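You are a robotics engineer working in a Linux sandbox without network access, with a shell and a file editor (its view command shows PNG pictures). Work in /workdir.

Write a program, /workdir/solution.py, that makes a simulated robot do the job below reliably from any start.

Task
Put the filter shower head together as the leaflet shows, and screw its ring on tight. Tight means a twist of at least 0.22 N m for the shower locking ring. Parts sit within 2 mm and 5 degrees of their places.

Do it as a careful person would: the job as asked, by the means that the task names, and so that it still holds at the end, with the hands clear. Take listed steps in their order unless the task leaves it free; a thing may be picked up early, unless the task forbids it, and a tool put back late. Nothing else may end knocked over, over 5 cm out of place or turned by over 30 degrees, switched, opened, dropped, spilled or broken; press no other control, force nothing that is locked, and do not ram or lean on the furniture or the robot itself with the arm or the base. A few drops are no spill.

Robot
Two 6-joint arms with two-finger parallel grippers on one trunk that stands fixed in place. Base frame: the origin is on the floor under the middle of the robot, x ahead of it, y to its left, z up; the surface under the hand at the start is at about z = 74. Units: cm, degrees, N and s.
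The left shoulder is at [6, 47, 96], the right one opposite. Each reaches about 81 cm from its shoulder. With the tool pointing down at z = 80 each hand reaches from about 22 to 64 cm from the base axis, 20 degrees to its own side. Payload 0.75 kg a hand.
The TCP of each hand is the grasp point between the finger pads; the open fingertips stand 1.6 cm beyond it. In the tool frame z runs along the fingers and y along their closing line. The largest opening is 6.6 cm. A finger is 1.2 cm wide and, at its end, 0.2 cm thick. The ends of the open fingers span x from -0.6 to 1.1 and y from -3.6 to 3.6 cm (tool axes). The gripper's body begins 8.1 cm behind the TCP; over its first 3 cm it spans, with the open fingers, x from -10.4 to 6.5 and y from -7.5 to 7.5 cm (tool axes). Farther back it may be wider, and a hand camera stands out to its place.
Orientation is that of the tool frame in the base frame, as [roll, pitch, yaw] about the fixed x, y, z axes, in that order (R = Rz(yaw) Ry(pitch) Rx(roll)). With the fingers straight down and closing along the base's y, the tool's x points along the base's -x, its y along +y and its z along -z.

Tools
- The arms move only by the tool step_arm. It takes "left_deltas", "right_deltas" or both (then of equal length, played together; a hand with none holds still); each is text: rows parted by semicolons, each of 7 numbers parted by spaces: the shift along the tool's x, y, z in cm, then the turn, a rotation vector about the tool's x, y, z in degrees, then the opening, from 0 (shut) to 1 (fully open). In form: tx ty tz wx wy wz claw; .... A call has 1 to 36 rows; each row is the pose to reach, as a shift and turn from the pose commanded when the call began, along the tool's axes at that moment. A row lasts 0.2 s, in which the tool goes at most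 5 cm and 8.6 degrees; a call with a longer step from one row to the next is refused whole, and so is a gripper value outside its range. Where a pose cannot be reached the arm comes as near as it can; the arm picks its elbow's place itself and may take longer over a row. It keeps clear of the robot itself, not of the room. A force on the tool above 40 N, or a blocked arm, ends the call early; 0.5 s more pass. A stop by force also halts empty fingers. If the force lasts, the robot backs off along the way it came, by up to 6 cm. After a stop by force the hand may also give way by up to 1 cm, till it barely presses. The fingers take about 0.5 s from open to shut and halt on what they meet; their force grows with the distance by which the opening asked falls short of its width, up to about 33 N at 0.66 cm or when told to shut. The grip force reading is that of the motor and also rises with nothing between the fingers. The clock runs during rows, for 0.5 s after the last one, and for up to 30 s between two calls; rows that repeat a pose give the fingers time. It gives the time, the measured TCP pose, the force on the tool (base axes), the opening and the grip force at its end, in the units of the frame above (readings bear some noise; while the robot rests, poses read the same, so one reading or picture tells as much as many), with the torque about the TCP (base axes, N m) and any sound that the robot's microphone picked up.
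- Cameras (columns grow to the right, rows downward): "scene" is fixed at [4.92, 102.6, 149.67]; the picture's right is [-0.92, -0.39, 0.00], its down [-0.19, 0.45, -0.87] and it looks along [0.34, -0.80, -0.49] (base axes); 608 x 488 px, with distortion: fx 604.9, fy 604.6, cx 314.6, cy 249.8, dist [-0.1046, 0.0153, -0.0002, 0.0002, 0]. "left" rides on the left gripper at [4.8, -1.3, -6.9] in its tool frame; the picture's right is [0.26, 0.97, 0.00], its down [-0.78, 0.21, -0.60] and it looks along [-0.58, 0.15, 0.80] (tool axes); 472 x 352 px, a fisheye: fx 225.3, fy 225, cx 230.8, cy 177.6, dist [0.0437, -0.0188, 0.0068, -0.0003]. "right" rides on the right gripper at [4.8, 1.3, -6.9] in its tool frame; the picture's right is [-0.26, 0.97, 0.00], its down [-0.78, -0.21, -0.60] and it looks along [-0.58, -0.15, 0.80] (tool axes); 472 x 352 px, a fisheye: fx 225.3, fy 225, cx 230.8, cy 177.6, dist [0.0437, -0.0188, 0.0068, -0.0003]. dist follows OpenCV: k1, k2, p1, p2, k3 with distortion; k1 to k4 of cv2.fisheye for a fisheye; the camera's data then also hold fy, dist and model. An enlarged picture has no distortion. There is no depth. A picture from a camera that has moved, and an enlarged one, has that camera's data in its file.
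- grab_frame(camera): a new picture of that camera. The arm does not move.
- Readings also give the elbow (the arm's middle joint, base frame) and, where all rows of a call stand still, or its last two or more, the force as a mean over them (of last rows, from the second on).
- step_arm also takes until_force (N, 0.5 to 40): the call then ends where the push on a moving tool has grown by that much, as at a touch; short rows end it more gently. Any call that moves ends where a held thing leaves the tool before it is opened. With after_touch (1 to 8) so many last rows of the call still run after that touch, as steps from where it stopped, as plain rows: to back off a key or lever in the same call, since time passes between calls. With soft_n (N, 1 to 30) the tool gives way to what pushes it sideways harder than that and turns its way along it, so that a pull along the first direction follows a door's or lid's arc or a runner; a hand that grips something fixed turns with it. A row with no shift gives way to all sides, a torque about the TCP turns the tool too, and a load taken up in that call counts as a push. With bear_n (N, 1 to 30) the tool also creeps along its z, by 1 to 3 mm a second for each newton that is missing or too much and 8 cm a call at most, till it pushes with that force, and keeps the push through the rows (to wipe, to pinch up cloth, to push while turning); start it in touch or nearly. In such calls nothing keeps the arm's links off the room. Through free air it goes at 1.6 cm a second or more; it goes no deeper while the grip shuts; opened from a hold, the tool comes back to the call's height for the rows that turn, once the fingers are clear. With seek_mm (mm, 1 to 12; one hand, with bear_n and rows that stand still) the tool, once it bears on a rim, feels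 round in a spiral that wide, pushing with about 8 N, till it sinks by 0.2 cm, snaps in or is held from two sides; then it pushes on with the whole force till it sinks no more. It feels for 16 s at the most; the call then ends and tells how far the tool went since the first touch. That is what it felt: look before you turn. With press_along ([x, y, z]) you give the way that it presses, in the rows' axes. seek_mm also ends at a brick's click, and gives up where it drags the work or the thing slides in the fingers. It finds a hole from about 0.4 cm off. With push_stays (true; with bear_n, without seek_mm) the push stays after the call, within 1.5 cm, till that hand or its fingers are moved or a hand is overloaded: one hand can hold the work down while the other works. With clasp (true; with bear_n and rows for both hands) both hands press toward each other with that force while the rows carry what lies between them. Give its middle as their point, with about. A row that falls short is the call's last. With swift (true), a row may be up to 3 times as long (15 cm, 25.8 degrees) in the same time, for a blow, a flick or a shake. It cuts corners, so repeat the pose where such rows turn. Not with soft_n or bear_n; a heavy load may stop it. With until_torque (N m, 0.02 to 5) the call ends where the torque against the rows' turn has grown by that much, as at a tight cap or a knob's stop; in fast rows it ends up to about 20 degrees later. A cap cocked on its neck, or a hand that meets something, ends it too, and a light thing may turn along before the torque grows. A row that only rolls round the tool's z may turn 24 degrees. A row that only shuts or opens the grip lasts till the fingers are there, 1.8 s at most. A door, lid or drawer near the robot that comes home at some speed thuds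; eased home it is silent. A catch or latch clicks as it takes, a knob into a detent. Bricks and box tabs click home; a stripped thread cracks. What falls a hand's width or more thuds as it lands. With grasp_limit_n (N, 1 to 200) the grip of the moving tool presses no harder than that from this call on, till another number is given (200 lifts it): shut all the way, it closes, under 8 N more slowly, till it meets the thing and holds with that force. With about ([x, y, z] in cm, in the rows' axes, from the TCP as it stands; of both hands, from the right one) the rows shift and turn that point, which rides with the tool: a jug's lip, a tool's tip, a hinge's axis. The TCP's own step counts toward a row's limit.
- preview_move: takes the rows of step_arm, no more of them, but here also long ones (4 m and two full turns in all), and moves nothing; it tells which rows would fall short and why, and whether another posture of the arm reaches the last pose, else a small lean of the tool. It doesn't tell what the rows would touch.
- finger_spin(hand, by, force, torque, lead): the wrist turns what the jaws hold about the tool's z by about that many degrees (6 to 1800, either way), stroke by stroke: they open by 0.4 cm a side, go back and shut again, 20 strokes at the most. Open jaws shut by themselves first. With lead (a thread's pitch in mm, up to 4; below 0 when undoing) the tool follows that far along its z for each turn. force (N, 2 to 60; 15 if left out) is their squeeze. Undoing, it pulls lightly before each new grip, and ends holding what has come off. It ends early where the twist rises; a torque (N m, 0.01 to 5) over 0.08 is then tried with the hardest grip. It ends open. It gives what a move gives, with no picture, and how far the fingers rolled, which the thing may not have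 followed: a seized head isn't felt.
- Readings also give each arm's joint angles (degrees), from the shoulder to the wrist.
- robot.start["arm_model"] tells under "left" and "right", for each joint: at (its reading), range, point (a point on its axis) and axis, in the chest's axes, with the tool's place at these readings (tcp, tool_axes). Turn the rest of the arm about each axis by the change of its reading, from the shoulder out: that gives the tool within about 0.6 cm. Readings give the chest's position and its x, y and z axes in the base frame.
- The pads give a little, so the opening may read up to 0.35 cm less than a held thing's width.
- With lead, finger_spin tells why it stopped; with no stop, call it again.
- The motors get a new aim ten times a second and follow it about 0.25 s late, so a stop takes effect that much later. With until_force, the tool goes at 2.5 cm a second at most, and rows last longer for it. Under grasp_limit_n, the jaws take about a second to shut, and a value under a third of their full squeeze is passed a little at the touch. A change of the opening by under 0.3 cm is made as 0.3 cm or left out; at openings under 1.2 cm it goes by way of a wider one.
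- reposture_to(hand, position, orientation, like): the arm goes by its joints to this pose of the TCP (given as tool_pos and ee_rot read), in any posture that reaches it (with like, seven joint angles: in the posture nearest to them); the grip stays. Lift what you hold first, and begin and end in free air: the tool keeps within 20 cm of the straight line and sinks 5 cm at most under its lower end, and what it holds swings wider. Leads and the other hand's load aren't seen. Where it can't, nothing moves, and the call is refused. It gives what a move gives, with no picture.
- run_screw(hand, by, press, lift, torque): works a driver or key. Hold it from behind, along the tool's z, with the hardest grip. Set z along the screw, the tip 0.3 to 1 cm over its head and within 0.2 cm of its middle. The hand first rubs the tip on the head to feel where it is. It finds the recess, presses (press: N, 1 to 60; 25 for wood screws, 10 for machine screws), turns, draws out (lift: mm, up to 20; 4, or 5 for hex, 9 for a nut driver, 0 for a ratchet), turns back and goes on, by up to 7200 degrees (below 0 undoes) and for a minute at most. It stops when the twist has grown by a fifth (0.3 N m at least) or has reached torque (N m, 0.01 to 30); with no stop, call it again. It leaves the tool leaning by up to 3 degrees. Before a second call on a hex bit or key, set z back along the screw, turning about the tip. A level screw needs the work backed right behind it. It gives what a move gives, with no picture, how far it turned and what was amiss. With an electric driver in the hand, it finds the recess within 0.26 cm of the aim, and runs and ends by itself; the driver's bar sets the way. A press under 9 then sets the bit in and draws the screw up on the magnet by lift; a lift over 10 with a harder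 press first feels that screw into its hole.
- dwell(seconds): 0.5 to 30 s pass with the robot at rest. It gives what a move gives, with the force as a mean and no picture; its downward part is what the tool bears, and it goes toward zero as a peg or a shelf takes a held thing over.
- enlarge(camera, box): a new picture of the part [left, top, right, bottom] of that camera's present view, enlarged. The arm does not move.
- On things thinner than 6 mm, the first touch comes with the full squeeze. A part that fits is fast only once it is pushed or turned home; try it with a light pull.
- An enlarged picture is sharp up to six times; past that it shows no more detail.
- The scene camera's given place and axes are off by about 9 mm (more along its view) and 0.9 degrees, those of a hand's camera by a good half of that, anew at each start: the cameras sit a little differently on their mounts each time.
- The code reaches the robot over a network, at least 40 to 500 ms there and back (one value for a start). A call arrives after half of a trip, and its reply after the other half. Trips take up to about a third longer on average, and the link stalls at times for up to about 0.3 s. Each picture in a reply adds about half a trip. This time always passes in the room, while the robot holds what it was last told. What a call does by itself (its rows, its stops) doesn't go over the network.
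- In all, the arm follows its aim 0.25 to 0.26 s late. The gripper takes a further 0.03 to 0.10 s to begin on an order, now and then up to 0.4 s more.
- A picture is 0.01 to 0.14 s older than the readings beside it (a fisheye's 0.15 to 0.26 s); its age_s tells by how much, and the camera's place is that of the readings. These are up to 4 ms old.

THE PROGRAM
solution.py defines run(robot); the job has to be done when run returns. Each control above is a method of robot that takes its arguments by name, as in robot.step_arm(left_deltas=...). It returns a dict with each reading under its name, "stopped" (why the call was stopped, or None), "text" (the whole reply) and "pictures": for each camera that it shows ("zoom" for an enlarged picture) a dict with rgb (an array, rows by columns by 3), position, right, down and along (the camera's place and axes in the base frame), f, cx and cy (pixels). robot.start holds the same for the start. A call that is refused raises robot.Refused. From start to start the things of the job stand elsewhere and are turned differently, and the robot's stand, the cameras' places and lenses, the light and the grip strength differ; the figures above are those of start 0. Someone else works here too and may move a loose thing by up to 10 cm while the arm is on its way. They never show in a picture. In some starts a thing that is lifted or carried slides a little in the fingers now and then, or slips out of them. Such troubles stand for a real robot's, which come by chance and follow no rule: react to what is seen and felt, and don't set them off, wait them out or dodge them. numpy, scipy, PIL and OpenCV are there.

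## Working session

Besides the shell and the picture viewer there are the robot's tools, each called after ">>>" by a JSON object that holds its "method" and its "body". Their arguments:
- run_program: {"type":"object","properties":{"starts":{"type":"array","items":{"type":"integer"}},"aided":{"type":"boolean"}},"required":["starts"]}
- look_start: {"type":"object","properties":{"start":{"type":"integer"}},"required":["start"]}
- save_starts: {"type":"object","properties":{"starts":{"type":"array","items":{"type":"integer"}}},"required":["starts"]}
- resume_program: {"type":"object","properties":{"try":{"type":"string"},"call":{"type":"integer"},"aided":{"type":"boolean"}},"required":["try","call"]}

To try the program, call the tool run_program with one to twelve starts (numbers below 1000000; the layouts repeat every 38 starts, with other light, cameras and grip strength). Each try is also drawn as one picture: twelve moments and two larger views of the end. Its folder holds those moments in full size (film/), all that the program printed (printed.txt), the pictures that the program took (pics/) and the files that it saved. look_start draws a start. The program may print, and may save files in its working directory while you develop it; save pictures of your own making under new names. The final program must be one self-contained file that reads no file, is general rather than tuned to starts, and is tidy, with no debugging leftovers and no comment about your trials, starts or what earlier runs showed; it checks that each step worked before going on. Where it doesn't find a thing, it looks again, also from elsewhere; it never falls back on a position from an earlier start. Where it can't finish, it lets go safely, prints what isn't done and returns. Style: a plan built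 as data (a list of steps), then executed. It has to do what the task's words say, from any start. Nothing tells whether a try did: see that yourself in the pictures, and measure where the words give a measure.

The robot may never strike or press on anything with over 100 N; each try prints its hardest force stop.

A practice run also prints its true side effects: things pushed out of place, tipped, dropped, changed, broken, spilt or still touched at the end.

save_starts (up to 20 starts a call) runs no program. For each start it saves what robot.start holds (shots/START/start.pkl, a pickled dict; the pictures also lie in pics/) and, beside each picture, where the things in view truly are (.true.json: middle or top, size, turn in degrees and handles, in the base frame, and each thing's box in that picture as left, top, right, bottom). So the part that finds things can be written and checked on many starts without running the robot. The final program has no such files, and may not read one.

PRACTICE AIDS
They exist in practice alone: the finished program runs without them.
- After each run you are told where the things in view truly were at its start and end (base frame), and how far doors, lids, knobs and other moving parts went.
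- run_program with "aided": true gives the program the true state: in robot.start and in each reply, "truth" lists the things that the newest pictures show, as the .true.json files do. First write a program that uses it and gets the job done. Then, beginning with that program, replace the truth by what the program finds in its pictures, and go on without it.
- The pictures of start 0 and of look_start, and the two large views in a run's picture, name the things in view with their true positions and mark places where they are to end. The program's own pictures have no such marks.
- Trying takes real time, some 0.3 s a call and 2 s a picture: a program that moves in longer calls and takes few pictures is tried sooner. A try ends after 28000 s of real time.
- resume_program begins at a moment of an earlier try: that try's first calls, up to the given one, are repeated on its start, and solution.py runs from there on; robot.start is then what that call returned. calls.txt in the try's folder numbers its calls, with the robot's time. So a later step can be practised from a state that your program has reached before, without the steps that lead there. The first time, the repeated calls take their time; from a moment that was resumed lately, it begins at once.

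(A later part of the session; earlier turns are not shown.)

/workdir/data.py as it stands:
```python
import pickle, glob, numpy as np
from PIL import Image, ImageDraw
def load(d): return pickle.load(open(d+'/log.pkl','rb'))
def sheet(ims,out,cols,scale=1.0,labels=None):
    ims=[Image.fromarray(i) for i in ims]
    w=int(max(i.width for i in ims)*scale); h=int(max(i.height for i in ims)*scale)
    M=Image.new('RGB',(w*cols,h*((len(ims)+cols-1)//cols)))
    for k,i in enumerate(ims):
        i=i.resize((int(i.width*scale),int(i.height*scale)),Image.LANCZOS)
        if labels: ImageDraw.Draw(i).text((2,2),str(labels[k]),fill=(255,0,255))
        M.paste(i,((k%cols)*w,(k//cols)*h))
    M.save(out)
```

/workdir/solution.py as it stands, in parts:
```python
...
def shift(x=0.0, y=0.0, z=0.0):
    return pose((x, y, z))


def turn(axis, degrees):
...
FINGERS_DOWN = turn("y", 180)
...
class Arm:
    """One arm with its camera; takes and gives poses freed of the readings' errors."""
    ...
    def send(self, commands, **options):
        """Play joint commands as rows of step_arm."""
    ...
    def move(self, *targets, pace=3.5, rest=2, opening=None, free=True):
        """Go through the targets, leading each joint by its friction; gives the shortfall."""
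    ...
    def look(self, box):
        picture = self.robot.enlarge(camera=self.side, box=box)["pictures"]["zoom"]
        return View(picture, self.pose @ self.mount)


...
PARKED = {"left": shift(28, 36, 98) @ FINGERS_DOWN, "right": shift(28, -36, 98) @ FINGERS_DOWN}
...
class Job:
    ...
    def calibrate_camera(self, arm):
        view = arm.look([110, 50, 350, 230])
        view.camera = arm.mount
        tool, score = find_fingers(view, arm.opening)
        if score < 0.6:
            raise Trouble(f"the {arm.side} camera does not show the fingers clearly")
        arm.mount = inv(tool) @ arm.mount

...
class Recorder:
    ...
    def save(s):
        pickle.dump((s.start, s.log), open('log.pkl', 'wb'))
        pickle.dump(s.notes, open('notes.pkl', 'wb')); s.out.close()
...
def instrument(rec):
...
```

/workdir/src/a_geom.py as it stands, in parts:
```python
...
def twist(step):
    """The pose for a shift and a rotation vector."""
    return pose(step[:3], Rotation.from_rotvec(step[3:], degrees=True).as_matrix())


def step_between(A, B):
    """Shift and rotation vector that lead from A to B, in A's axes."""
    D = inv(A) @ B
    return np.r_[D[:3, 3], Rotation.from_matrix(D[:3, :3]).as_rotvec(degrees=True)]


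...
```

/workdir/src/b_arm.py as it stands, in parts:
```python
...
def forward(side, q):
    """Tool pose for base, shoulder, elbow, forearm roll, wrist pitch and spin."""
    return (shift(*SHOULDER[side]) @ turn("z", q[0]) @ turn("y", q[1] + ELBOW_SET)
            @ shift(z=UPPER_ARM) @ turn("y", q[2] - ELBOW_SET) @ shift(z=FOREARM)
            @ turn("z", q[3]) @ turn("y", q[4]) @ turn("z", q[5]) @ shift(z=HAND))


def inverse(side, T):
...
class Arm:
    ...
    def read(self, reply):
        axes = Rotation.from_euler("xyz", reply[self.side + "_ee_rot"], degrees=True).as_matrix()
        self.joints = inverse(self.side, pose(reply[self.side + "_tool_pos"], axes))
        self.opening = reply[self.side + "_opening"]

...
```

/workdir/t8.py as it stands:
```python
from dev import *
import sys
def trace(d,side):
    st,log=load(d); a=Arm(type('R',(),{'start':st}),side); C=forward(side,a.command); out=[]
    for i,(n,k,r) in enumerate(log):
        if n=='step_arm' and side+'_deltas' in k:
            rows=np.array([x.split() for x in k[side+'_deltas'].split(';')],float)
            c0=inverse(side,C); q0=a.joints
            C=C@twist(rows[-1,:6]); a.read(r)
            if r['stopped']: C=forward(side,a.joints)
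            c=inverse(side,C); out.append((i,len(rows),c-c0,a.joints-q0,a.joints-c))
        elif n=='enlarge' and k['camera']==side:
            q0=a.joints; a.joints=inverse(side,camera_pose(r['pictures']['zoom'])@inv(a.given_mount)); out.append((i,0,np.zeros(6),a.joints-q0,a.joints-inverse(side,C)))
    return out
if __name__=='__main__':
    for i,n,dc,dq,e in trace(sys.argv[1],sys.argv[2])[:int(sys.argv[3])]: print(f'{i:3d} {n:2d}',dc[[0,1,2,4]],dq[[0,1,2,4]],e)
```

View /workdir/pics/m.png

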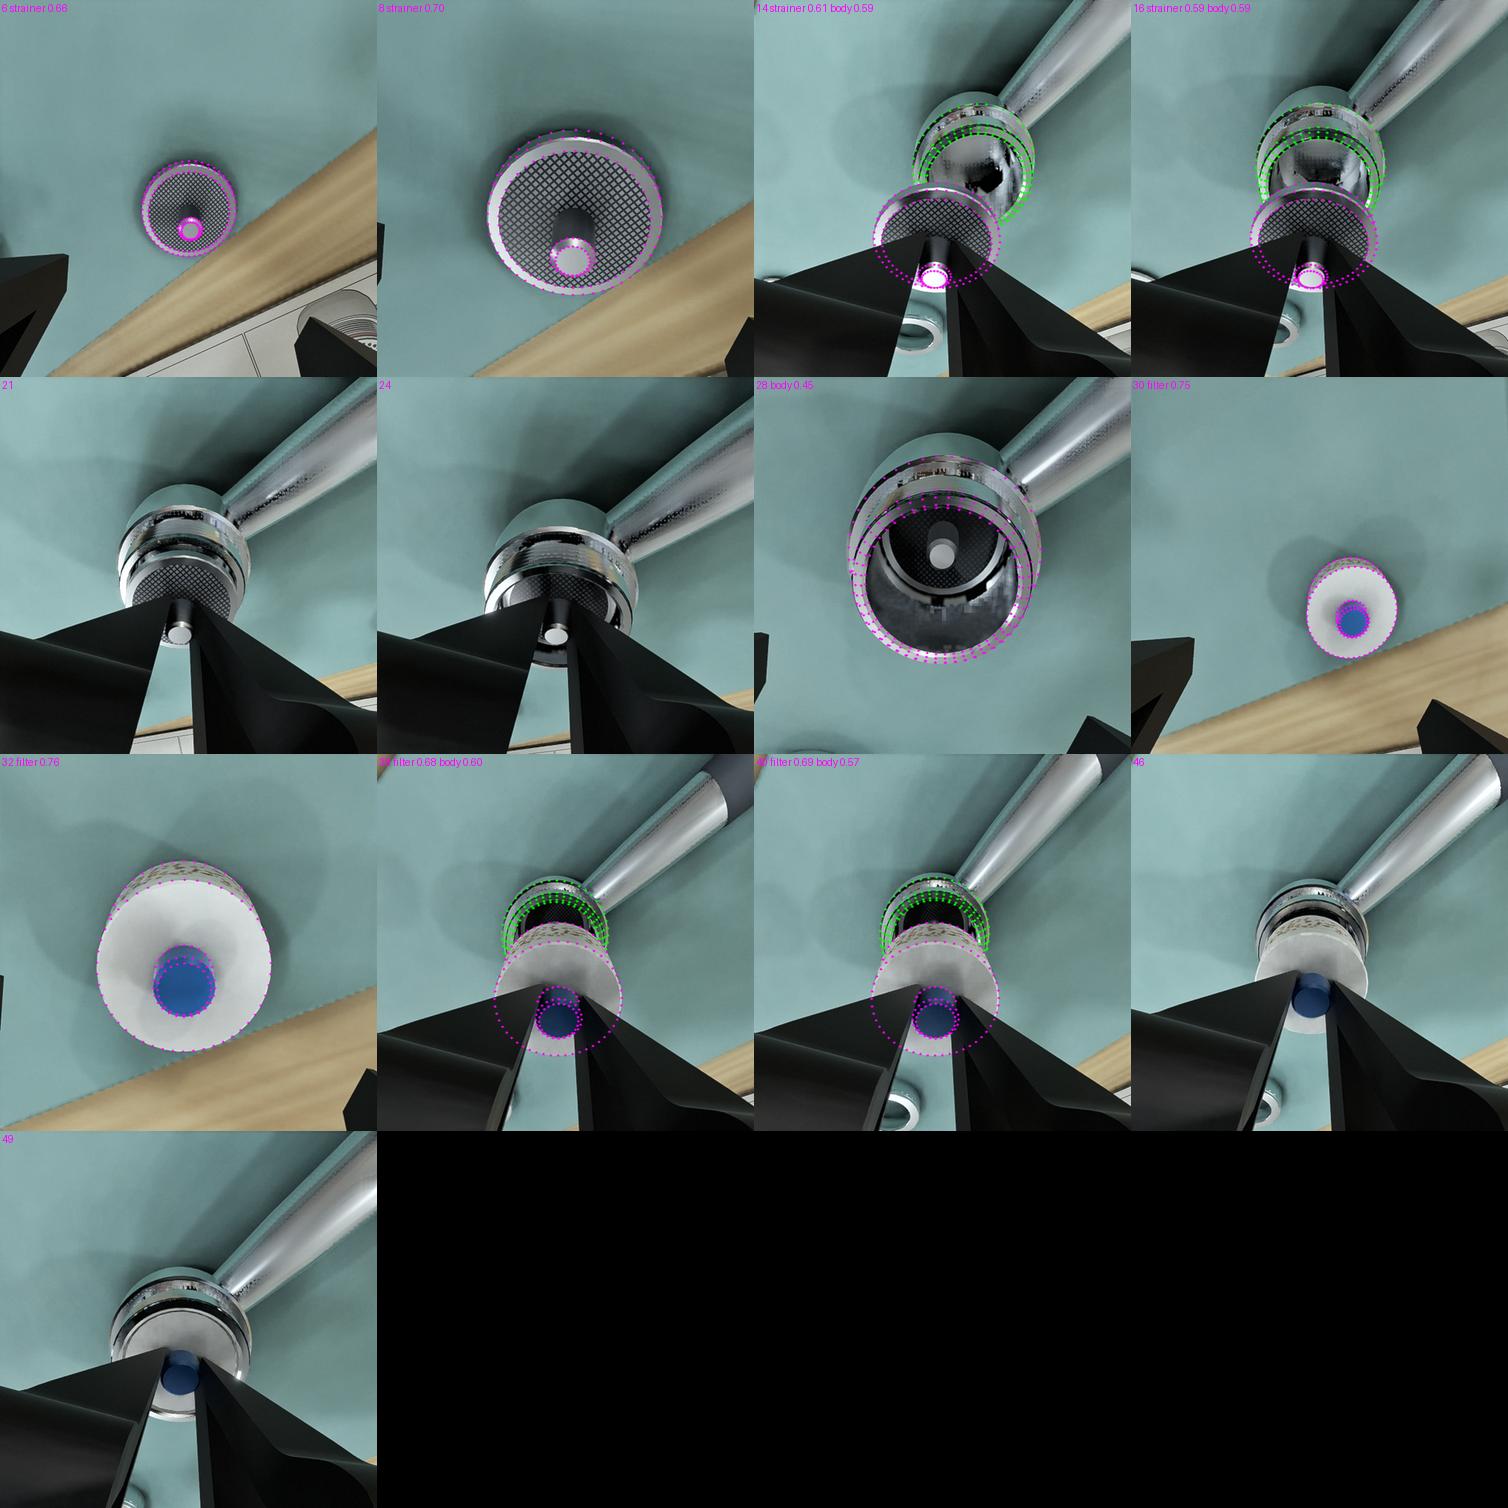

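```bash
cd /workdir; sed -i '/elif n==.enlarge/,+1d' t8.py; sed -i 's/dc\[\[0,1,2,4\]\],dq\[\[0,1,2,4\]\],e/dc[:5],dq[:5],e[:5]/' t8.py; python3 t8.py runs/009_start5 left 60 | tail -n +3
```

```text
  7  5 [ 2.24  3.9   0.48 -5.37 -4.09] [ 1.89  3.38  1.42 -5.03 -5.26] [ 0.03  0.55 -0.32  0.78  0.05]
  9  3 [ 0.26  2.7  -3.39 -0.32  0.89] [ 0.42  2.55 -2.58 -0.67  0.34] [ 0.19  0.4   0.49  0.44 -0.5 ]
 10  6 [-0.44  2.82 -1.3   0.42 -1.69] [-0.2   2.77 -1.76  0.47 -0.68] [0.43 0.34 0.04 0.49 0.51]
 11  4 [-0.    0.08  1.02 -0.22 -0.5 ] [-0.15  0.12  0.53 -0.01 -0.66] [ 0.29  0.39 -0.45  0.69  0.35]
 12  3 [0. 0. 0. 0. 0.] [-0.03  0.08 -0.1   0.12  0.11] [ 0.25  0.47 -0.55  0.81  0.46]
 13 12 [-10.94 -35.45  43.06   1.39  -9.92] [-10.99 -33.45  43.51   1.22 -10.57] [ 0.2   2.47 -0.11  0.64 -0.19]
 15  4 [ 2.22 -1.35  5.32 -0.89 -7.98] [ 1.97 -1.36  5.25 -0.71 -7.76] [-0.05  2.46 -0.18  0.82  0.04]
 17  7 [-0.93  5.28  1.03  3.17 -4.13] [-0.5   3.14  0.63  2.99 -3.29] [ 0.39  0.32 -0.58  0.64  0.88]
 18  3 [-0.    0.   -0.   -1.04 -0.05] [-0.15  0.01  0.14 -0.75 -0.62] [ 0.24  0.32 -0.45  0.92  0.31]
 19  3 [ 0.    0.   -0.    0.66  0.53] [-0.05  0.04  0.    0.76  0.01] [ 0.18  0.36 -0.44  1.02 -0.2 ]
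 20  3 [ 0.    0.   -0.   -0.19  0.2 ] [ 0.01  0.02  0.07 -0.06  0.01] [ 0.19  0.38 -0.37  1.15 -0.4 ]
 22  6 [-0.06  0.61  0.38  0.23 -1.63] [ 0.04  0.38  0.16 -0.06 -0.56] [ 0.3   0.14 -0.59  0.86  0.68]
 23 10 [-0.02  2.24  0.56  0.08 -2.8 ] [-0.01  2.12  0.63 -0.04 -3.15] [ 0.31  0.03 -0.52  0.74  0.33]
 25  3 [0. 0. 0. 0. 0.] [-0.01  0.29  0.    0.1   0.02] [ 0.3   0.32 -0.52  0.84  0.35]
 26  3 [ 0.13 -5.16 -1.43 -0.46  4.51] [ 0.08 -2.96 -0.66 -0.63  3.99] [ 0.25  2.52  0.24  0.66 -0.17]
 27  3 [ 0.13 -3.72 -1.66 -0.53  5.74] [ 0.   -3.82 -2.1  -0.24  6.29] [ 0.13  2.42 -0.2   0.95  0.38]
 29  7 [ 18.61  15.53 -25.29  -1.01  25.41] [ 18.51  13.41 -25.17  -1.59  24.9 ] [ 0.02  0.3  -0.09  0.37 -0.13]
 31  5 [ 1.6   3.97  1.85  1.15 -5.03] [ 1.56  3.85  1.14  1.06 -4.52] [-0.01  0.18 -0.79  0.28  0.39]
 33  3 [ 0.05  1.7   0.47 -0.24 -1.98] [ 0.09  1.92  0.34 -0.17 -1.84] [ 0.02  0.4  -0.93  0.35  0.52]
 34  6 [-0.    1.72  0.75  0.13 -2.68] [ 0.12  1.55  1.08  0.03 -2.71] [ 0.14  0.23 -0.59  0.25  0.49]
 35  3 [-0.    0.    0.   -0.5  -0.41] [ 0.08  0.11  0.03 -0.47 -0.42] [ 0.22  0.33 -0.57  0.28  0.49]
 36  3 [0. 0. 0. 0. 0.] [ 0.01  0.    0.06  0.   -0.06] [ 0.23  0.33 -0.51  0.28  0.43]
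 37 11 [-19.97 -16.26   6.04   0.23   8.42] [-19.92 -14.03   6.67   0.52   7.17] [ 0.29  2.57  0.13  0.58 -0.82]
 39  5 [-0.16  2.68  0.57  0.21 -1.9 ] [-0.23  0.05  0.72  0.15 -1.4 ] [ 0.21 -0.06  0.28  0.52 -0.32]
 41  7 [ 0.27  2.74  1.55 -0.15 -3.84] [ 0.19  3.07  0.51 -0.06 -2.79] [ 0.14  0.27 -0.77  0.61  0.72]
 42  4 [-0.2  -2.37  0.99  0.01 -1.02] [ 0.01 -0.15  1.52  0.06 -1.38] [ 0.34  2.49 -0.24  0.65  0.36]
 43  4 [-0.05 -0.14 -0.95 -0.07  0.71] [ 0.05 -0.1  -0.28 -0.21  0.07] [ 0.44  2.53  0.43  0.51 -0.28]
 44  4 [-0.1   0.   -0.25  0.22  0.29] [-0.19 -0.05 -0.33  0.46  0.17] [ 0.35  2.49  0.36  0.75 -0.4 ]
 45  3 [ 0.   -0.    0.   -0.17  0.25] [-0.   -0.03 -0.2  -0.32  0.44] [ 0.35  2.46  0.16  0.6  -0.21]
 47  8 [ 0.26  2.71  1.02 -0.02 -1.65] [ 0.2   0.31  0.77 -0.15 -1.3 ] [ 0.29  0.07 -0.09  0.47  0.15]
 48 12 [-0.18  2.79  1.21  0.06 -4.  ] [-0.22  2.9   0.84  0.3  -3.65] [ 0.25  0.17 -0.47  0.71  0.5 ]
 50  3 [0. 0. 0. 0. 0.] [-0.01  0.03  0.05  0.12 -0.08] [ 0.24  0.2  -0.41  0.82  0.42]
 51  3 [-0.11 -4.7  -1.64  0.3   4.13] [-0.12 -2.25 -1.04  0.1   3.48] [ 0.24  2.65  0.18  0.62 -0.23]
 52  3 [-0.1  -2.82 -2.13  0.12  5.13] [-0.13 -2.92 -1.74  0.    5.15] [ 0.2   2.56  0.57  0.51 -0.22]
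 54 10 [ 22.44 -48.46  41.28  -1.17   7.55] [ 21.69 -49.71  40.59  -1.21   7.28] [-0.55  1.3  -0.13  0.47 -0.49]
```

```bash
cd /workdir; cat > x4.py <<'E'
def run(robot):
    rec = Recorder(robot)
    a = Arm(rec, 'left'); Arm(rec, 'right').move(PARKED['right'])
    a.move(shift(37, 12, 98) @ turn('z', -48) @ FINGERS_DOWN)
    d = np.array([1, 1, 1, 1, -1, 1.])
    a.send([a.command + 2 * d] * 4)
    for i in range(16): a.send([a.command + .1 * d] * 2)
    for i in range(22): a.send([a.command - .12 * d] * 2)
    for s in (1, 1, 1, -1, -1):
        c = a.command
        a.send([c + s * d * k for k in (1, 2, 3)])
        for i in range(3): a.send([a.command])
    rec.save()
E
cat src/[a-z]_*.py x4.py > solution.py
```

```text
(no output)
```

>>> {"method": "run_program", "body": {"starts": [5,2], "aided": true}}

```text
start 5: the program ran to its end; ended at 81 s after 61 calls; force stops 0; side effects: none; picture: runs/010_start5/film.png
truly, at the start (base frame, cm): hand shower body middle [35.7, 18.5, 77.5], turned -84.0 degrees; mesh strainer middle [51.3, 7.7, 76.1], turned -174.0 degrees; bead filter middle [49.4, 22.0, 76.8], turned 169.0 degrees; shower seal middle [29.0, -21.2, 74.4], turned -73.0 degrees; spray plate middle [35.4, -8.5, 76.1], turned 166.0 degrees; shower locking ring middle [45.2, -2.9, 76.2], turned -79.0 degrees; green work board middle [39.8, 7.5, 74.6], turned -86.0 degrees; shower head leaflet middle [69.0, 5.2, 87.3], turned -94.0 degrees; boat funnel middle [39.5, 68.5, 76.2], turned -90.0 degrees
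truly, at the end (base frame, cm): hand shower body middle [35.7, 18.5, 77.5], turned -84.0 degrees; mesh strainer middle [51.3, 7.7, 76.1], turned -174.0 degrees; bead filter middle [49.4, 22.0, 76.8], turned 169.0 degrees; shower seal middle [29.0, -21.2, 74.4], turned -73.0 degrees; spray plate middle [35.4, -8.5, 76.1], turned 166.0 degrees; shower locking ring middle [45.2, -2.9, 76.2], turned -79.0 degrees; green work board middle [39.8, 7.5, 74.6], turned -86.0 degrees; shower head leaflet middle [69.0, 5.2, 87.3], turned -94.0 degrees

start 2: the program ran to its end; ended at 66 s after 61 calls; force stops 0; side effects: none; picture: runs/010_start2/film.png
truly, at the start (base frame, cm): hand shower body middle [35.4, 5.7, 77.5], turned -89.0 degrees; mesh strainer middle [49.9, -2.5, 76.1], turned -82.0 degrees; bead filter middle [51.0, 7.8, 76.8], turned -169.0 degrees; shower seal middle [32.1, -20.7, 75.6], turned 95.0 degrees; spray plate middle [31.7, -29.0, 75.2], turned 19.0 degrees; shower locking ring middle [34.8, -12.3, 76.2], turned -89.0 degrees; green work board middle [41.2, -4.7, 74.6], turned -89.0 degrees; shower head leaflet middle [68.6, 1.8, 87.3], turned -90.0 degrees
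truly, at the end (base frame, cm): hand shower body middle [35.4, 5.7, 77.5], turned -89.0 degrees; mesh strainer middle [49.9, -2.5, 76.1], turned -82.0 degrees; bead filter middle [51.0, 7.8, 76.8], turned -169.0 degrees; shower seal middle [32.1, -20.7, 75.6], turned 95.0 degrees; spray plate middle [31.7, -29.0, 75.2], turned 19.0 degrees; shower locking ring middle [34.8, -12.3, 76.2], turned -89.0 degrees; green work board middle [41.2, -4.7, 74.6], turned -89.0 degrees; shower head leaflet middle [68.6, 1.8, 87.3], turned -90.0 degrees
```

```bash
cd /workdir; python3 - <<'E'
from t8 import *
A=trace('runs/010_start5','left'); B=trace('runs/010_start2','left')
f=lambda v:' '.join('%5.2f'%x for x in v)
for a,b in zip(A,B): print('%2d %5.2f |'%(a[0],a[2][0]),f(a[4]),'|',f(b[4]))
E
```

```text
 1 -33.64 |  0.40  0.27  0.05  0.50  0.56 -0.37 | -0.00 -0.19  0.35  0.11  0.22 -0.33
 2  2.00 |  0.34  0.16 -0.64  0.42  0.49 -0.21 |  0.13  0.15 -0.54  0.01  0.31  0.04
 3  0.10 |  0.25  0.13 -0.69  0.32  0.47 -0.30 |  0.12  0.07 -0.33 -0.09 -0.02  0.01
 4  0.10 |  0.23  0.06 -0.32  0.24  0.17 -0.34 |  0.08 -0.04 -0.26 -0.19 -0.08 -0.14
 5  0.10 |  0.17  0.08 -0.15  0.35  0.06 -0.34 |  0.03  0.02 -0.25  0.03 -0.07 -0.14
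 6  0.10 |  0.08  0.06 -0.27  0.26  0.20 -0.43 | -0.01 -0.03 -0.39 -0.07  0.13 -0.27
 7  0.10 |  0.02  0.23 -0.31  0.48  0.26 -0.55 | -0.04 -0.09 -0.48 -0.16  0.17 -0.31
 8  0.10 | -0.08  0.15 -0.35  0.38  0.28 -0.65 |  0.09 -0.15 -0.30 -0.25  0.05 -0.19
 9  0.10 | -0.10  0.21 -0.35  0.59  0.10 -0.63 | -0.02 -0.10 -0.31  0.07  0.09 -0.37
10  0.10 | -0.13  0.22 -0.20  0.52  0.13 -0.47 |  0.02 -0.02 -0.46 -0.02  0.26 -0.43
11  0.10 | -0.03  0.18 -0.22  0.44  0.07 -0.38 | -0.04 -0.15 -0.41 -0.12  0.14 -0.49
12  0.10 | -0.02  0.07 -0.23  0.34 -0.00 -0.38 |  0.08 -0.22 -0.19 -0.21 -0.02 -0.39
13  0.10 | -0.07  0.28 -0.36  0.57  0.09 -0.39 | -0.01 -0.08 -0.32  0.03  0.14 -0.13
14  0.10 | -0.17  0.24 -0.08  0.48 -0.15 -0.51 | -0.00 -0.04 -0.41 -0.05  0.19 -0.13
15  0.10 | -0.00  0.37 -0.16  0.40 -0.11 -0.45 |  0.01 -0.17 -0.34 -0.15  0.03 -0.13
16  0.10 |  0.05  0.35 -0.18  0.32  0.02 -0.40 | -0.08 -0.17 -0.39  0.07  0.16 -0.17
17  0.10 |  0.13  0.31 -0.02  0.24 -0.20 -0.34 | -0.02 -0.16 -0.39 -0.01  0.24 -0.22
18  0.10 |  0.01  0.35 -0.09  0.46 -0.09 -0.52 | -0.01 -0.19 -0.26 -0.10  0.05 -0.23
19 -0.12 |  0.18  0.51 -0.29  0.49  0.37 -0.30 |  0.12 -0.07 -0.10  0.02 -0.12 -0.10
20 -0.12 |  0.25  0.68 -0.29  0.61  0.33 -0.22 |  0.23  0.04  0.06  0.14 -0.26  0.01
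21 -0.12 |  0.29  0.78 -0.17  0.71  0.12 -0.19 |  0.19  0.16  0.14  0.26 -0.04 -0.01
22 -0.12 |  0.23  0.91 -0.10  0.73  0.16 -0.12 |  0.28  0.28  0.12 -0.03  0.01  0.16
23 -0.12 |  0.12  1.01 -0.20  0.53  0.30 -0.16 |  0.25  0.38  0.03  0.18  0.13  0.12
24 -0.12 |  0.27  1.15 -0.12  0.54  0.21  0.01 |  0.34  0.61  0.03  0.10  0.02  0.24
25 -0.12 |  0.33  1.33 -0.31  0.66  0.43  0.09 |  0.23  0.62  0.26  0.20 -0.20  0.23
26 -0.12 |  0.22  1.39 -0.24  0.76  0.34  0.08 |  0.22  0.77  0.20  0.32 -0.06  0.24
27 -0.12 |  0.24  1.49 -0.03  0.73 -0.12 -0.29 |  0.19  0.87  0.10  0.20 -0.01 -0.15
28 -0.12 |  0.23  1.58  0.10  0.84 -0.22 -0.30 |  0.19  1.01  0.19  0.30 -0.21 -0.25
29 -0.12 |  0.22  1.76  0.09  0.85 -0.05 -0.38 |  0.22  1.08  0.34  0.41 -0.30 -0.22
30 -0.12 |  0.34  1.79  0.27  0.66 -0.23 -0.21 |  0.27  1.18  0.33  0.22 -0.35 -0.11
31 -0.12 |  0.26  1.92  0.16  0.66 -0.12 -0.26 |  0.16  1.34  0.29  0.23 -0.36 -0.10
32 -0.12 |  0.31  2.03 -0.05  0.77 -0.00 -0.19 |  0.31  1.42  0.29  0.25 -0.11 -0.03
33 -0.12 |  0.38  2.06  0.02  0.68  0.03 -0.09 |  0.21  1.52  0.20  0.36  0.10 -0.01
34 -0.12 |  0.29  2.21 -0.24  0.38  0.19 -0.11 |  0.17  1.63  0.26  0.48 -0.05  0.05
35 -0.12 |  0.29  2.33 -0.20  0.59  0.14 -0.12 |  0.25  1.69  0.11  0.18  0.07  0.10
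36 -0.12 |  0.28  2.42 -0.11  0.71  0.08 -0.03 |  0.21  1.89  0.03  0.29  0.08  0.06
37 -0.12 |  0.23  2.46  0.05  0.81 -0.10 -0.07 |  0.18  1.89  0.15  0.40  0.09  0.03
38 -0.12 |  0.16  2.59  0.12  0.92 -0.06 -0.14 |  0.14  1.90  0.19  0.41 -0.13  0.11
39 -0.12 |  0.23  2.62  0.19  0.43 -0.04  0.02 |  0.17  1.92  0.39  0.52 -0.23  0.14
40 -0.12 |  0.35  2.67  0.14  0.54 -0.12  0.14 |  0.18  1.97  0.55  0.02 -0.41  0.14
41  3.00 | -0.09  0.02 -0.19  0.26  0.24 -0.46 |  0.10  0.01 -0.63 -0.38  0.42 -0.03
42  0.00 | -0.05  0.06  0.00  0.27  0.10 -0.43 |  0.12  0.03 -0.56 -0.18  0.32 -0.06
43  0.00 | -0.03  0.06  0.09  0.27  0.01 -0.42 |  0.12  0.10 -0.61 -0.17  0.40 -0.05
44  0.00 | -0.04  0.04  0.17  0.28  0.06 -0.43 |  0.13  0.10 -0.56 -0.17  0.35 -0.04
45  2.99 |  0.01  0.39 -0.70  0.43  0.23 -0.53 | -0.01 -0.13 -0.55 -0.16  0.25 -0.18
46  0.00 |  0.11  0.47 -0.69  0.45  0.23 -0.53 |  0.02 -0.05 -0.41 -0.14  0.14 -0.17
47  0.00 |  0.11  0.47 -0.62  0.45  0.17 -0.54 |  0.02  0.02 -0.48 -0.13  0.23 -0.16
48  0.00 |  0.12  0.50 -0.63  0.45  0.15 -0.54 |  0.02  0.01 -0.41 -0.13  0.17 -0.17
49  2.99 |  0.16  0.41 -1.07  0.09  0.43 -0.36 |  0.08  0.00 -0.54 -0.38  0.17 -0.00
50  0.00 |  0.17  0.43 -0.91  0.12  0.24 -0.28 |  0.10  0.05 -0.51 -0.35  0.19  0.01
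51  0.00 |  0.22  0.52 -0.98  0.03  0.34 -0.30 |  0.08  0.09 -0.51 -0.35  0.16 -0.02
52  0.00 |  0.24  0.46 -0.87  0.03  0.29 -0.29 |  0.09  0.07 -0.43 -0.35  0.10 -0.02
53 -2.99 |  0.23  3.04  0.11  0.68 -0.28 -0.10 |  0.24  2.34  0.32  0.33 -0.23 -0.07
54  0.00 |  0.18  2.94  0.06  0.65 -0.22 -0.13 |  0.19  2.30  0.29  0.32 -0.15 -0.11
55  0.00 |  0.18  2.87  0.07  0.64 -0.25 -0.13 |  0.18  2.24  0.30  0.31 -0.20 -0.11
56  0.00 |  0.16  2.88 -0.05  0.63 -0.15 -0.14 |  0.18  2.21  0.25  0.31 -0.12 -0.11
57 -2.99 |  0.34  2.56  0.33  0.44 -0.06  0.10 |  0.41  2.08  0.58  0.06 -0.49  0.22
58  0.00 |  0.33  2.47  0.35  0.33 -0.08  0.11 |  0.38  2.07  0.49  0.06 -0.39  0.20
59  0.00 |  0.33  2.41  0.34  0.32 -0.12  0.10 |  0.36  1.99  0.48  0.05 -0.40  0.19
60  0.00 |  0.34  2.44  0.20  0.32 -0.00  0.13 |  0.35  2.00  0.37  0.04 -0.31  0.18
```

```bash
cd /workdir; python3 - <<'E'
from dev import *
f=lambda v:' '.join('%5.2f'%x for x in v)
st,log=load('runs/010_start5'); side='left'
a=Arm(type('R',(),{'start':st}),side); C=forward(side,a.command)
for i,(n,k,r) in enumerate(log):
    if side+'_deltas' in k:
        rows=np.array([x.split() for x in k[side+'_deltas'].split(';')],float); C=C@twist(rows[-1,:6]); a.read(r)
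        j=np.array(r['left_joint angles'])[[0,1,3,4,5,6]]*[-1,1,1,1,1,1]
        D=step_between(forward(side,j),forward(side,a.joints))
        if i<30 or i>40 and i<53: print('%2d'%i,f(j-inverse(side,C)),'|',f(a.joints-j),'|',f(D))
E
```

```text
 1  0.35  0.30  0.03  0.11  0.54  0.51 |  0.05 -0.03  0.02  0.39  0.01 -0.87 |  0.01  0.18 -0.02 -0.39  0.00 -0.88
 2  0.34  0.28 -0.84 -3.77  0.54 -3.70 | -0.00 -0.12  0.20  4.19 -0.04  3.49 |  0.02  1.45 -0.05 -4.15  0.03  4.10
 3  0.25  0.28 -0.84 -3.87  0.54 -3.80 |  0.01 -0.14  0.15  4.19 -0.07  3.50 | -0.01  1.45 -0.09 -4.15 -0.07  4.11
 4  0.25  0.17 -0.44 -3.97  0.23 -3.90 | -0.01 -0.12  0.12  4.20 -0.07  3.56 | -0.03  1.44 -0.09 -4.15 -0.07  4.22
 5  0.15  0.17 -0.23 -4.26  0.13 -4.00 |  0.03 -0.09  0.09  4.62 -0.08  3.66 | -0.05  1.61 -0.09 -4.56 -0.08  4.36
 6  0.05  0.17 -0.33 -4.36  0.23 -4.10 |  0.03 -0.11  0.06  4.62 -0.03  3.67 | -0.04  1.62 -0.13 -4.56 -0.08  4.36
 7  0.05  0.37 -0.43 -4.76  0.24 -4.20 | -0.03 -0.14  0.12  5.24  0.03  3.66 | -0.01  1.78 -0.13 -5.17  0.01  4.51
 8 -0.05  0.27 -0.43 -4.86  0.23 -4.30 | -0.03 -0.12  0.08  5.24  0.04  3.65 | -0.02  1.78 -0.13 -5.17  0.01  4.51
 9 -0.06  0.37 -0.43 -5.26  0.13 -4.60 | -0.04 -0.16  0.08  5.85 -0.04  3.97 | -0.06  1.97 -0.19 -5.78 -0.11  4.97
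10 -0.16  0.27 -0.23 -5.46  0.13 -5.00 |  0.02 -0.05  0.03  5.98 -0.00  4.53 | -0.09  2.07 -0.13 -5.90 -0.03  5.49
11 -0.06  0.26 -0.33 -5.56  0.13 -5.30 |  0.03 -0.08  0.11  5.99 -0.06  4.92 | -0.08  2.08 -0.12 -5.91 -0.04  5.90
12  0.04  0.26 -0.43 -5.65  0.03 -5.50 | -0.06 -0.20  0.19  5.99 -0.04  5.13 | -0.04  2.01 -0.17 -5.91 -0.04  6.21
13 -0.06  0.46 -0.52 -6.05  0.13 -5.61 | -0.02 -0.18  0.16  6.62 -0.05  5.21 | -0.07  2.25 -0.19 -6.53 -0.06  6.36
14 -0.16  0.36 -0.12 -6.15 -0.17 -5.71 | -0.01 -0.12  0.05  6.63  0.02  5.20 | -0.10  2.26 -0.21 -6.53 -0.06  6.38
15  0.04  0.46 -0.22 -6.35 -0.17 -6.01 | -0.04 -0.09  0.06  6.75  0.06  5.56 | -0.09  2.27 -0.17 -6.65  0.03  6.80
16  0.04  0.46 -0.22 -6.45  0.03 -6.21 |  0.00 -0.11  0.04  6.77 -0.01  5.80 | -0.13  2.32 -0.21 -6.67 -0.08  6.99
17  0.14  0.36 -0.12 -6.55 -0.17 -6.51 | -0.01 -0.05  0.10  6.79 -0.03  6.17 | -0.12  2.31 -0.13 -6.68  0.01  7.41
18  0.04  0.45 -0.22 -6.95 -0.07 -6.61 | -0.03 -0.10  0.12  7.40 -0.03  6.09 | -0.12  2.50 -0.18 -7.29 -0.01  7.46
19  0.16  0.58 -0.30 -6.83  0.41 -6.49 |  0.02 -0.07  0.00  7.32 -0.04  6.19 | -0.18  2.52 -0.21 -7.21 -0.10  7.42
20  0.28  0.80 -0.28 -6.61  0.29 -6.37 | -0.03 -0.12 -0.01  7.22  0.03  6.14 | -0.15  2.44 -0.26 -7.12 -0.10  7.41
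21  0.30  0.92 -0.26 -6.49  0.17 -6.25 | -0.01 -0.14  0.09  7.20 -0.05  6.06 | -0.13  2.45 -0.22 -7.10 -0.10  7.31
22  0.22  1.04 -0.24 -6.27  0.25 -6.03 |  0.00 -0.14  0.15  7.00 -0.10  5.90 | -0.12  2.40 -0.18 -6.90 -0.09  7.08
23  0.14  1.16 -0.43 -5.85  0.43 -5.71 | -0.03 -0.15  0.23  6.38 -0.13  5.54 | -0.07  2.17 -0.13 -6.30 -0.06  6.61
24  0.26  1.28 -0.31 -5.64  0.31 -5.58 |  0.01 -0.14  0.18  6.18 -0.10  5.59 | -0.08  2.13 -0.13 -6.10 -0.05  6.60
25  0.28  1.41 -0.29 -5.52  0.39 -5.46 |  0.05 -0.07 -0.02  6.18  0.04  5.55 | -0.12  2.16 -0.18 -6.10 -0.05  6.49
26  0.20  1.53 -0.37 -5.40  0.37 -5.24 |  0.02 -0.14  0.13  6.16 -0.04  5.33 | -0.07  2.13 -0.16 -6.09 -0.05  6.28
27  0.22  1.65 -0.15 -5.08 -0.05 -4.62 |  0.02 -0.15  0.12  5.82 -0.08  4.34 | -0.07  2.01 -0.17 -5.74 -0.12  5.27
28  0.24  1.77 -0.03 -4.96 -0.16 -4.30 | -0.02 -0.19  0.13  5.81 -0.05  4.00 | -0.05  1.98 -0.18 -5.73 -0.11  4.97
29  0.16  1.79  0.08 -4.74 -0.08 -4.08 |  0.06 -0.03  0.00  5.59  0.03  3.71 | -0.07  1.97 -0.12 -5.52  0.00  4.54
41 -0.12  0.09 -0.27 -7.40  0.29 -7.37 |  0.03 -0.06  0.08  7.66 -0.05  6.92 | -0.18  2.63 -0.19 -7.53 -0.04  8.28
42 -0.02  0.09  0.03 -7.50  0.09 -7.37 | -0.04 -0.02 -0.03  7.77  0.01  6.94 | -0.20  2.62 -0.21 -7.64 -0.05  8.41
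43 -0.02  0.19  0.03 -7.50  0.09 -7.37 | -0.02 -0.13  0.07  7.77 -0.08  6.95 | -0.19  2.63 -0.25 -7.64 -0.15  8.41
44 -0.02  0.19  0.03 -7.50  0.09 -7.37 | -0.03 -0.15  0.14  7.78 -0.03  6.94 | -0.14  2.63 -0.23 -7.65 -0.05  8.41
45 -0.01  0.55 -0.83 -13.56  0.28 -13.29 |  0.02 -0.15  0.13 14.00 -0.06 12.76 | -0.62  4.67 -0.62 -13.65 -0.09 15.95
46  0.09  0.55 -0.83 -13.56  0.18 -13.39 |  0.02 -0.07  0.14 14.01  0.05 12.85 | -0.59  4.69 -0.55 -13.66  0.10 16.06
47  0.09  0.55 -0.73 -13.56  0.18 -13.39 |  0.02 -0.08  0.11 14.01 -0.02 12.85 | -0.63  4.68 -0.57 -13.66 -0.00 16.06
48  0.09  0.65 -0.73 -13.56  0.18 -13.39 |  0.03 -0.15  0.10 14.01 -0.04 12.85 | -0.64  4.68 -0.63 -13.66 -0.10 16.06
49  0.20  0.50 -1.19 -19.12  0.48 -19.51 | -0.04 -0.09  0.13 19.22 -0.05 19.15 | -1.31  6.15 -1.03 -18.58 -0.03 24.43
50  0.20  0.60 -1.09 -19.12  0.38 -19.61 | -0.03 -0.17  0.18 19.25 -0.14 19.32 | -1.33  6.16 -1.07 -18.60 -0.15 24.64
51  0.20  0.60 -1.09 -19.12  0.38 -19.61 |  0.02 -0.09  0.12 19.15 -0.04 19.31 | -1.32  6.18 -1.03 -18.50 -0.03 24.54
52  0.20  0.60 -0.99 -19.12  0.38 -19.61 |  0.03 -0.15  0.13 19.16 -0.09 19.31 | -1.34  6.18 -1.08 -18.50 -0.13 24.54
```

```bash
cd /workdir; cat > x5.py <<'E'
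def run(robot):
    rec = Recorder(robot); instrument(rec)
    job = Job(rec)
    for arm in job.arms: arm.move(shift(42, 19 if arm is job.left else -19, 104) @ FINGERS_DOWN)
    for arm in job.arms:
        job.calibrate_camera(arm)
        arm.look([50, 0, 420, 240])
    for arm in job.arms:
        arm.move(shift(30, 14 if arm is job.left else -14, 102) @ FINGERS_DOWN)
        arm.look([50, 0, 420, 240])
    rec.save()
E
cat src/[a-z]_*.py x5.py > solution.py
```

```text
(no output)
```

>>> {"method": "run_program", "body": {"starts": [0,3,4,8,13,14,17,18], "aided": true}}

```text
start 0: the program ran to its end; ended at 13 s after 10 calls; force stops 0; side effects: none; picture: runs/011_start0/film.png
truly, at the start (base frame, cm): hand shower body middle [43.3, 13.3, 77.5], turned -63.0 degrees; mesh strainer middle [59.3, -11.5, 76.1], turned -22.0 degrees; bead filter middle [59.1, 15.2, 76.8], turned 38.0 degrees; shower seal middle [48.7, -16.4, 75.2], turned 2.0 degrees; spray plate middle [31.0, 2.7, 75.8], turned 147.0 degrees; shower locking ring middle [39.4, -1.2, 76.2], turned -88.0 degrees; green work board middle [45.7, 6.5, 74.6], turned -88.0 degrees
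truly, at the end (base frame, cm): hand shower body middle [43.3, 13.3, 77.5], turned -63.0 degrees; mesh strainer middle [59.3, -11.5, 76.1], turned -22.0 degrees; bead filter middle [59.1, 15.2, 76.8], turned 38.0 degrees; shower seal middle [48.7, -16.4, 75.2], turned 2.0 degrees; spray plate middle [31.0, 2.7, 75.8], turned 147.0 degrees; shower locking ring middle [39.4, -1.2, 76.2], turned -88.0 degrees; green work board middle [45.7, 6.5, 74.6], turned -88.0 degrees

start 3: the program ran to its end; ended at 9 s after 10 calls; force stops 0; side effects: none; picture: runs/011_start3/film.png
truly, at the start (base frame, cm): hand shower body middle [49.9, 7.2, 77.5], turned -66.0 degrees; mesh strainer middle [38.1, 2.2, 76.1], turned -134.0 degrees; bead filter middle [61.0, 4.9, 76.8], turned -172.0 degrees; shower seal middle [48.1, -14.0, 75.6], turned -4.0 degrees; spray plate middle [41.1, -17.7, 76.1], turned 176.0 degrees; shower locking ring middle [45.3, -7.1, 76.2], turned -91.0 degrees; green work board middle [51.9, 0.2, 74.6], turned -91.0 degrees
truly, at the end (base frame, cm): hand shower body middle [49.9, 7.2, 77.5], turned -66.0 degrees; mesh strainer middle [38.1, 2.2, 76.1], turned -134.0 degrees; bead filter middle [61.0, 4.9, 76.8], turned -172.0 degrees; shower seal middle [48.1, -14.0, 75.6], turned -4.0 degrees; spray plate middle [41.1, -17.7, 76.1], turned 176.0 degrees; shower locking ring middle [45.3, -7.1, 76.2], turned -91.0 degrees; green work board middle [51.9, 0.2, 74.6], turned -91.0 degrees

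start 4: the program ran to its end; ended at 9 s after 10 calls; force stops 0; side effects: none; picture: runs/011_start4/film.png
truly, at the start (base frame, cm): hand shower body middle [33.0, 6.8, 77.5], turned 52.0 degrees; mesh strainer middle [53.9, 10.9, 76.1], turned 5.0 degrees; bead filter middle [54.3, -5.7, 76.8], turned -4.0 degrees; shower seal middle [29.2, -19.0, 75.6], turned 69.0 degrees; spray plate middle [47.6, -20.4, 76.1], turned -84.0 degrees; shower locking ring middle [38.7, -12.1, 76.2], turned -14.0 degrees; green work board middle [40.5, -3.0, 74.6], turned -90.0 degrees; shower head leaflet middle [70.7, -1.9, 87.3], turned -91.0 degrees
truly, at the end (base frame, cm): hand shower body middle [33.0, 6.8, 77.5], turned 52.0 degrees; mesh strainer middle [53.9, 10.9, 76.1], turned 5.0 degrees; bead filter middle [54.3, -5.7, 76.8], turned -4.0 degrees; shower seal middle [29.2, -19.0, 75.6], turned 69.0 degrees; spray plate middle [47.6, -20.4, 76.1], turned -84.0 degrees; shower locking ring middle [38.7, -12.1, 76.2], turned -14.0 degrees; green work board middle [40.5, -3.0, 74.6], turned -90.0 degrees

start 8: the program ran to its end; ended at 11 s after 10 calls; force stops 0; side effects: none; picture: runs/011_start8/film.png
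truly, at the start (base frame, cm): hand shower body middle [38.0, 21.2, 77.5], turned -63.0 degrees; mesh strainer middle [30.2, -7.6, 76.1], turned 37.0 degrees; bead filter middle [43.6, -4.4, 76.8], turned -141.0 degrees; shower seal middle [53.6, 11.1, 75.6], turned -105.0 degrees; spray plate middle [45.4, -14.4, 74.9], turned 84.0 degrees; shower locking ring middle [34.2, 6.6, 76.2], turned -88.0 degrees; green work board middle [40.4, 14.4, 74.6], turned -88.0 degrees; shower head leaflet middle [70.3, 8.9, 87.3], turned -88.0 degrees
truly, at the end (base frame, cm): hand shower body middle [38.0, 21.2, 77.5], turned -63.0 degrees; mesh strainer middle [30.2, -7.6, 76.1], turned 37.0 degrees; bead filter middle [43.6, -4.4, 76.8], turned -141.0 degrees; shower seal middle [53.6, 11.1, 75.6], turned -105.0 degrees; spray plate middle [45.4, -14.4, 74.9], turned 84.0 degrees; shower locking ring middle [34.2, 6.6, 76.2], turned -88.0 degrees; green work board middle [40.4, 14.4, 74.6], turned -88.0 degrees; shower head leaflet middle [70.3, 8.9, 87.3], turned -88.0 degrees

start 13: the program ran to its end; ended at 15 s after 10 calls; force stops 0; side effects: none; picture: runs/011_start13/film.png
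truly, at the start (base frame, cm): hand shower body middle [31.7, 8.6, 77.5], turned 115.0 degrees; mesh strainer middle [41.4, -23.9, 75.7], turned -138.0 degrees; bead filter middle [48.7, 3.4, 76.8], turned 172.0 degrees; shower seal middle [27.8, -16.9, 75.6], turned -121.0 degrees; spray plate middle [48.2, -9.3, 76.1], turned -142.0 degrees; shower locking ring middle [29.1, -7.1, 76.2], turned -94.0 degrees; green work board middle [36.1, -0.1, 74.6], turned -94.0 degrees; shower head leaflet middle [65.4, -0.1, 87.3], turned -93.0 degrees
truly, at the end (base frame, cm): hand shower body middle [31.7, 8.6, 77.5], turned 115.0 degrees; mesh strainer middle [41.4, -23.9, 75.7], turned -138.0 degrees; bead filter middle [48.7, 3.4, 76.8], turned 172.0 degrees; shower seal middle [27.8, -16.9, 75.6], turned -121.0 degrees; spray plate middle [48.2, -9.3, 76.1], turned -142.0 degrees; shower locking ring middle [29.1, -7.1, 76.2], turned -94.0 degrees; green work board middle [36.1, -0.1, 74.6], turned -94.0 degrees; shower head leaflet middle [65.4, -0.1, 87.3], turned -93.0 degrees

start 14: the program ran to its end; ended at 9 s after 10 calls; force stops 0; side effects: none; picture: runs/011_start14/film.png
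truly, at the start (base frame, cm): hand shower body middle [48.0, 10.4, 77.5], turned -64.0 degrees; mesh strainer middle [35.3, -5.4, 75.7], turned -71.0 degrees; bead filter middle [60.9, 21.4, 76.8], turned 118.0 degrees; shower seal middle [59.7, -7.8, 75.6], turned 159.0 degrees; spray plate middle [56.4, -18.1, 76.1], turned -152.0 degrees; shower locking ring middle [45.2, -5.9, 76.2], turned -51.0 degrees; green work board middle [50.4, 3.6, 74.6], turned -89.0 degrees
truly, at the end (base frame, cm): hand shower body middle [48.0, 10.4, 77.5], turned -64.0 degrees; mesh strainer middle [35.3, -5.4, 75.7], turned -71.0 degrees; bead filter middle [60.9, 21.4, 76.8], turned 118.0 degrees; shower seal middle [59.7, -7.8, 75.6], turned 159.0 degrees; spray plate middle [56.4, -18.1, 76.1], turned -152.0 degrees; shower locking ring middle [45.2, -5.9, 76.2], turned -51.0 degrees; green work board middle [50.4, 3.6, 74.6], turned -89.0 degrees

start 17: the program ran to its end; ended at 11 s after 10 calls; force stops 0; side effects: none; picture: runs/011_start17/film.png
truly, at the start (base frame, cm): hand shower body middle [31.5, 11.6, 77.5], turned -63.0 degrees; mesh strainer middle [20.1, 3.8, 76.1], turned 1.0 degrees; bead filter middle [43.0, 20.9, 76.8], turned -17.0 degrees; shower seal middle [46.7, 11.6, 75.6], turned 130.0 degrees; spray plate middle [46.7, -12.3, 76.1], turned -95.0 degrees; shower locking ring middle [29.6, -4.7, 76.2], turned 74.0 degrees; shower head leaflet middle [62.6, 8.6, 87.3], turned -88.0 degrees; green work board middle [33.9, 4.8, 74.6], turned -88.0 degrees
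truly, at the end (base frame, cm): hand shower body middle [31.5, 11.6, 77.5], turned -63.0 degrees; mesh strainer middle [20.1, 3.8, 76.1], turned 1.0 degrees; bead filter middle [43.0, 20.9, 76.8], turned -17.0 degrees; shower seal middle [46.7, 11.6, 75.6], turned 130.0 degrees; spray plate middle [46.7, -12.3, 76.1], turned -95.0 degrees; shower locking ring middle [29.6, -4.7, 76.2], turned 74.0 degrees; green work board middle [33.9, 4.8, 74.6], turned -88.0 degrees; shower head leaflet middle [62.6, 8.6, 87.3], turned -88.0 degrees

start 18: the program ran to its end; ended at 9 s after 10 calls; force stops 0; side effects: none; picture: runs/011_start18/film.png
truly, at the start (base frame, cm): hand shower body middle [38.5, 1.4, 77.5], turned 16.0 degrees; mesh strainer middle [31.1, -21.4, 76.1], turned 96.0 degrees; bead filter middle [49.2, -10.7, 76.8], turned 122.0 degrees; shower seal middle [52.6, -19.2, 75.6], turned 143.0 degrees; spray plate middle [38.3, -28.2, 74.9], turned -117.0 degrees; shower locking ring middle [35.0, -10.2, 76.2], turned -90.0 degrees; green work board middle [41.4, -2.7, 74.6], turned -90.0 degrees; shower head leaflet middle [70.4, -1.3, 87.3], turned -95.0 degrees
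truly, at the end (base frame, cm): hand shower body middle [38.5, 1.4, 77.5], turned 16.0 degrees; mesh strainer middle [31.1, -21.4, 76.1], turned 96.0 degrees; bead filter middle [49.2, -10.7, 76.8], turned 122.0 degrees; shower seal middle [52.6, -19.2, 75.6], turned 143.0 degrees; spray plate middle [38.3, -28.2, 74.9], turned -117.0 degrees; shower locking ring middle [35.0, -10.2, 76.2], turned -90.0 degrees; green work board middle [41.4, -2.7, 74.6], turned -90.0 degrees
```

```bash
cd /workdir; python3 - <<'E'
from dev import *
ims=[];lab=[]
for s in (0,3,13,17):
    st,log=load(f'runs/011_start{s}')
    for i,(n,k,r) in enumerate(log):
        if n=='enlarge' and k['box'][0]==50: ims.append(r['pictures']['zoom']['rgb']); lab.append(f"{s} {k['camera']} f{r['pictures']['zoom']['f']}")
sheet(ims,'pics/m.png',4,.75,lab)
E
grep -h mount runs/011*/trace.txt | wc -l
```

```text
16
```

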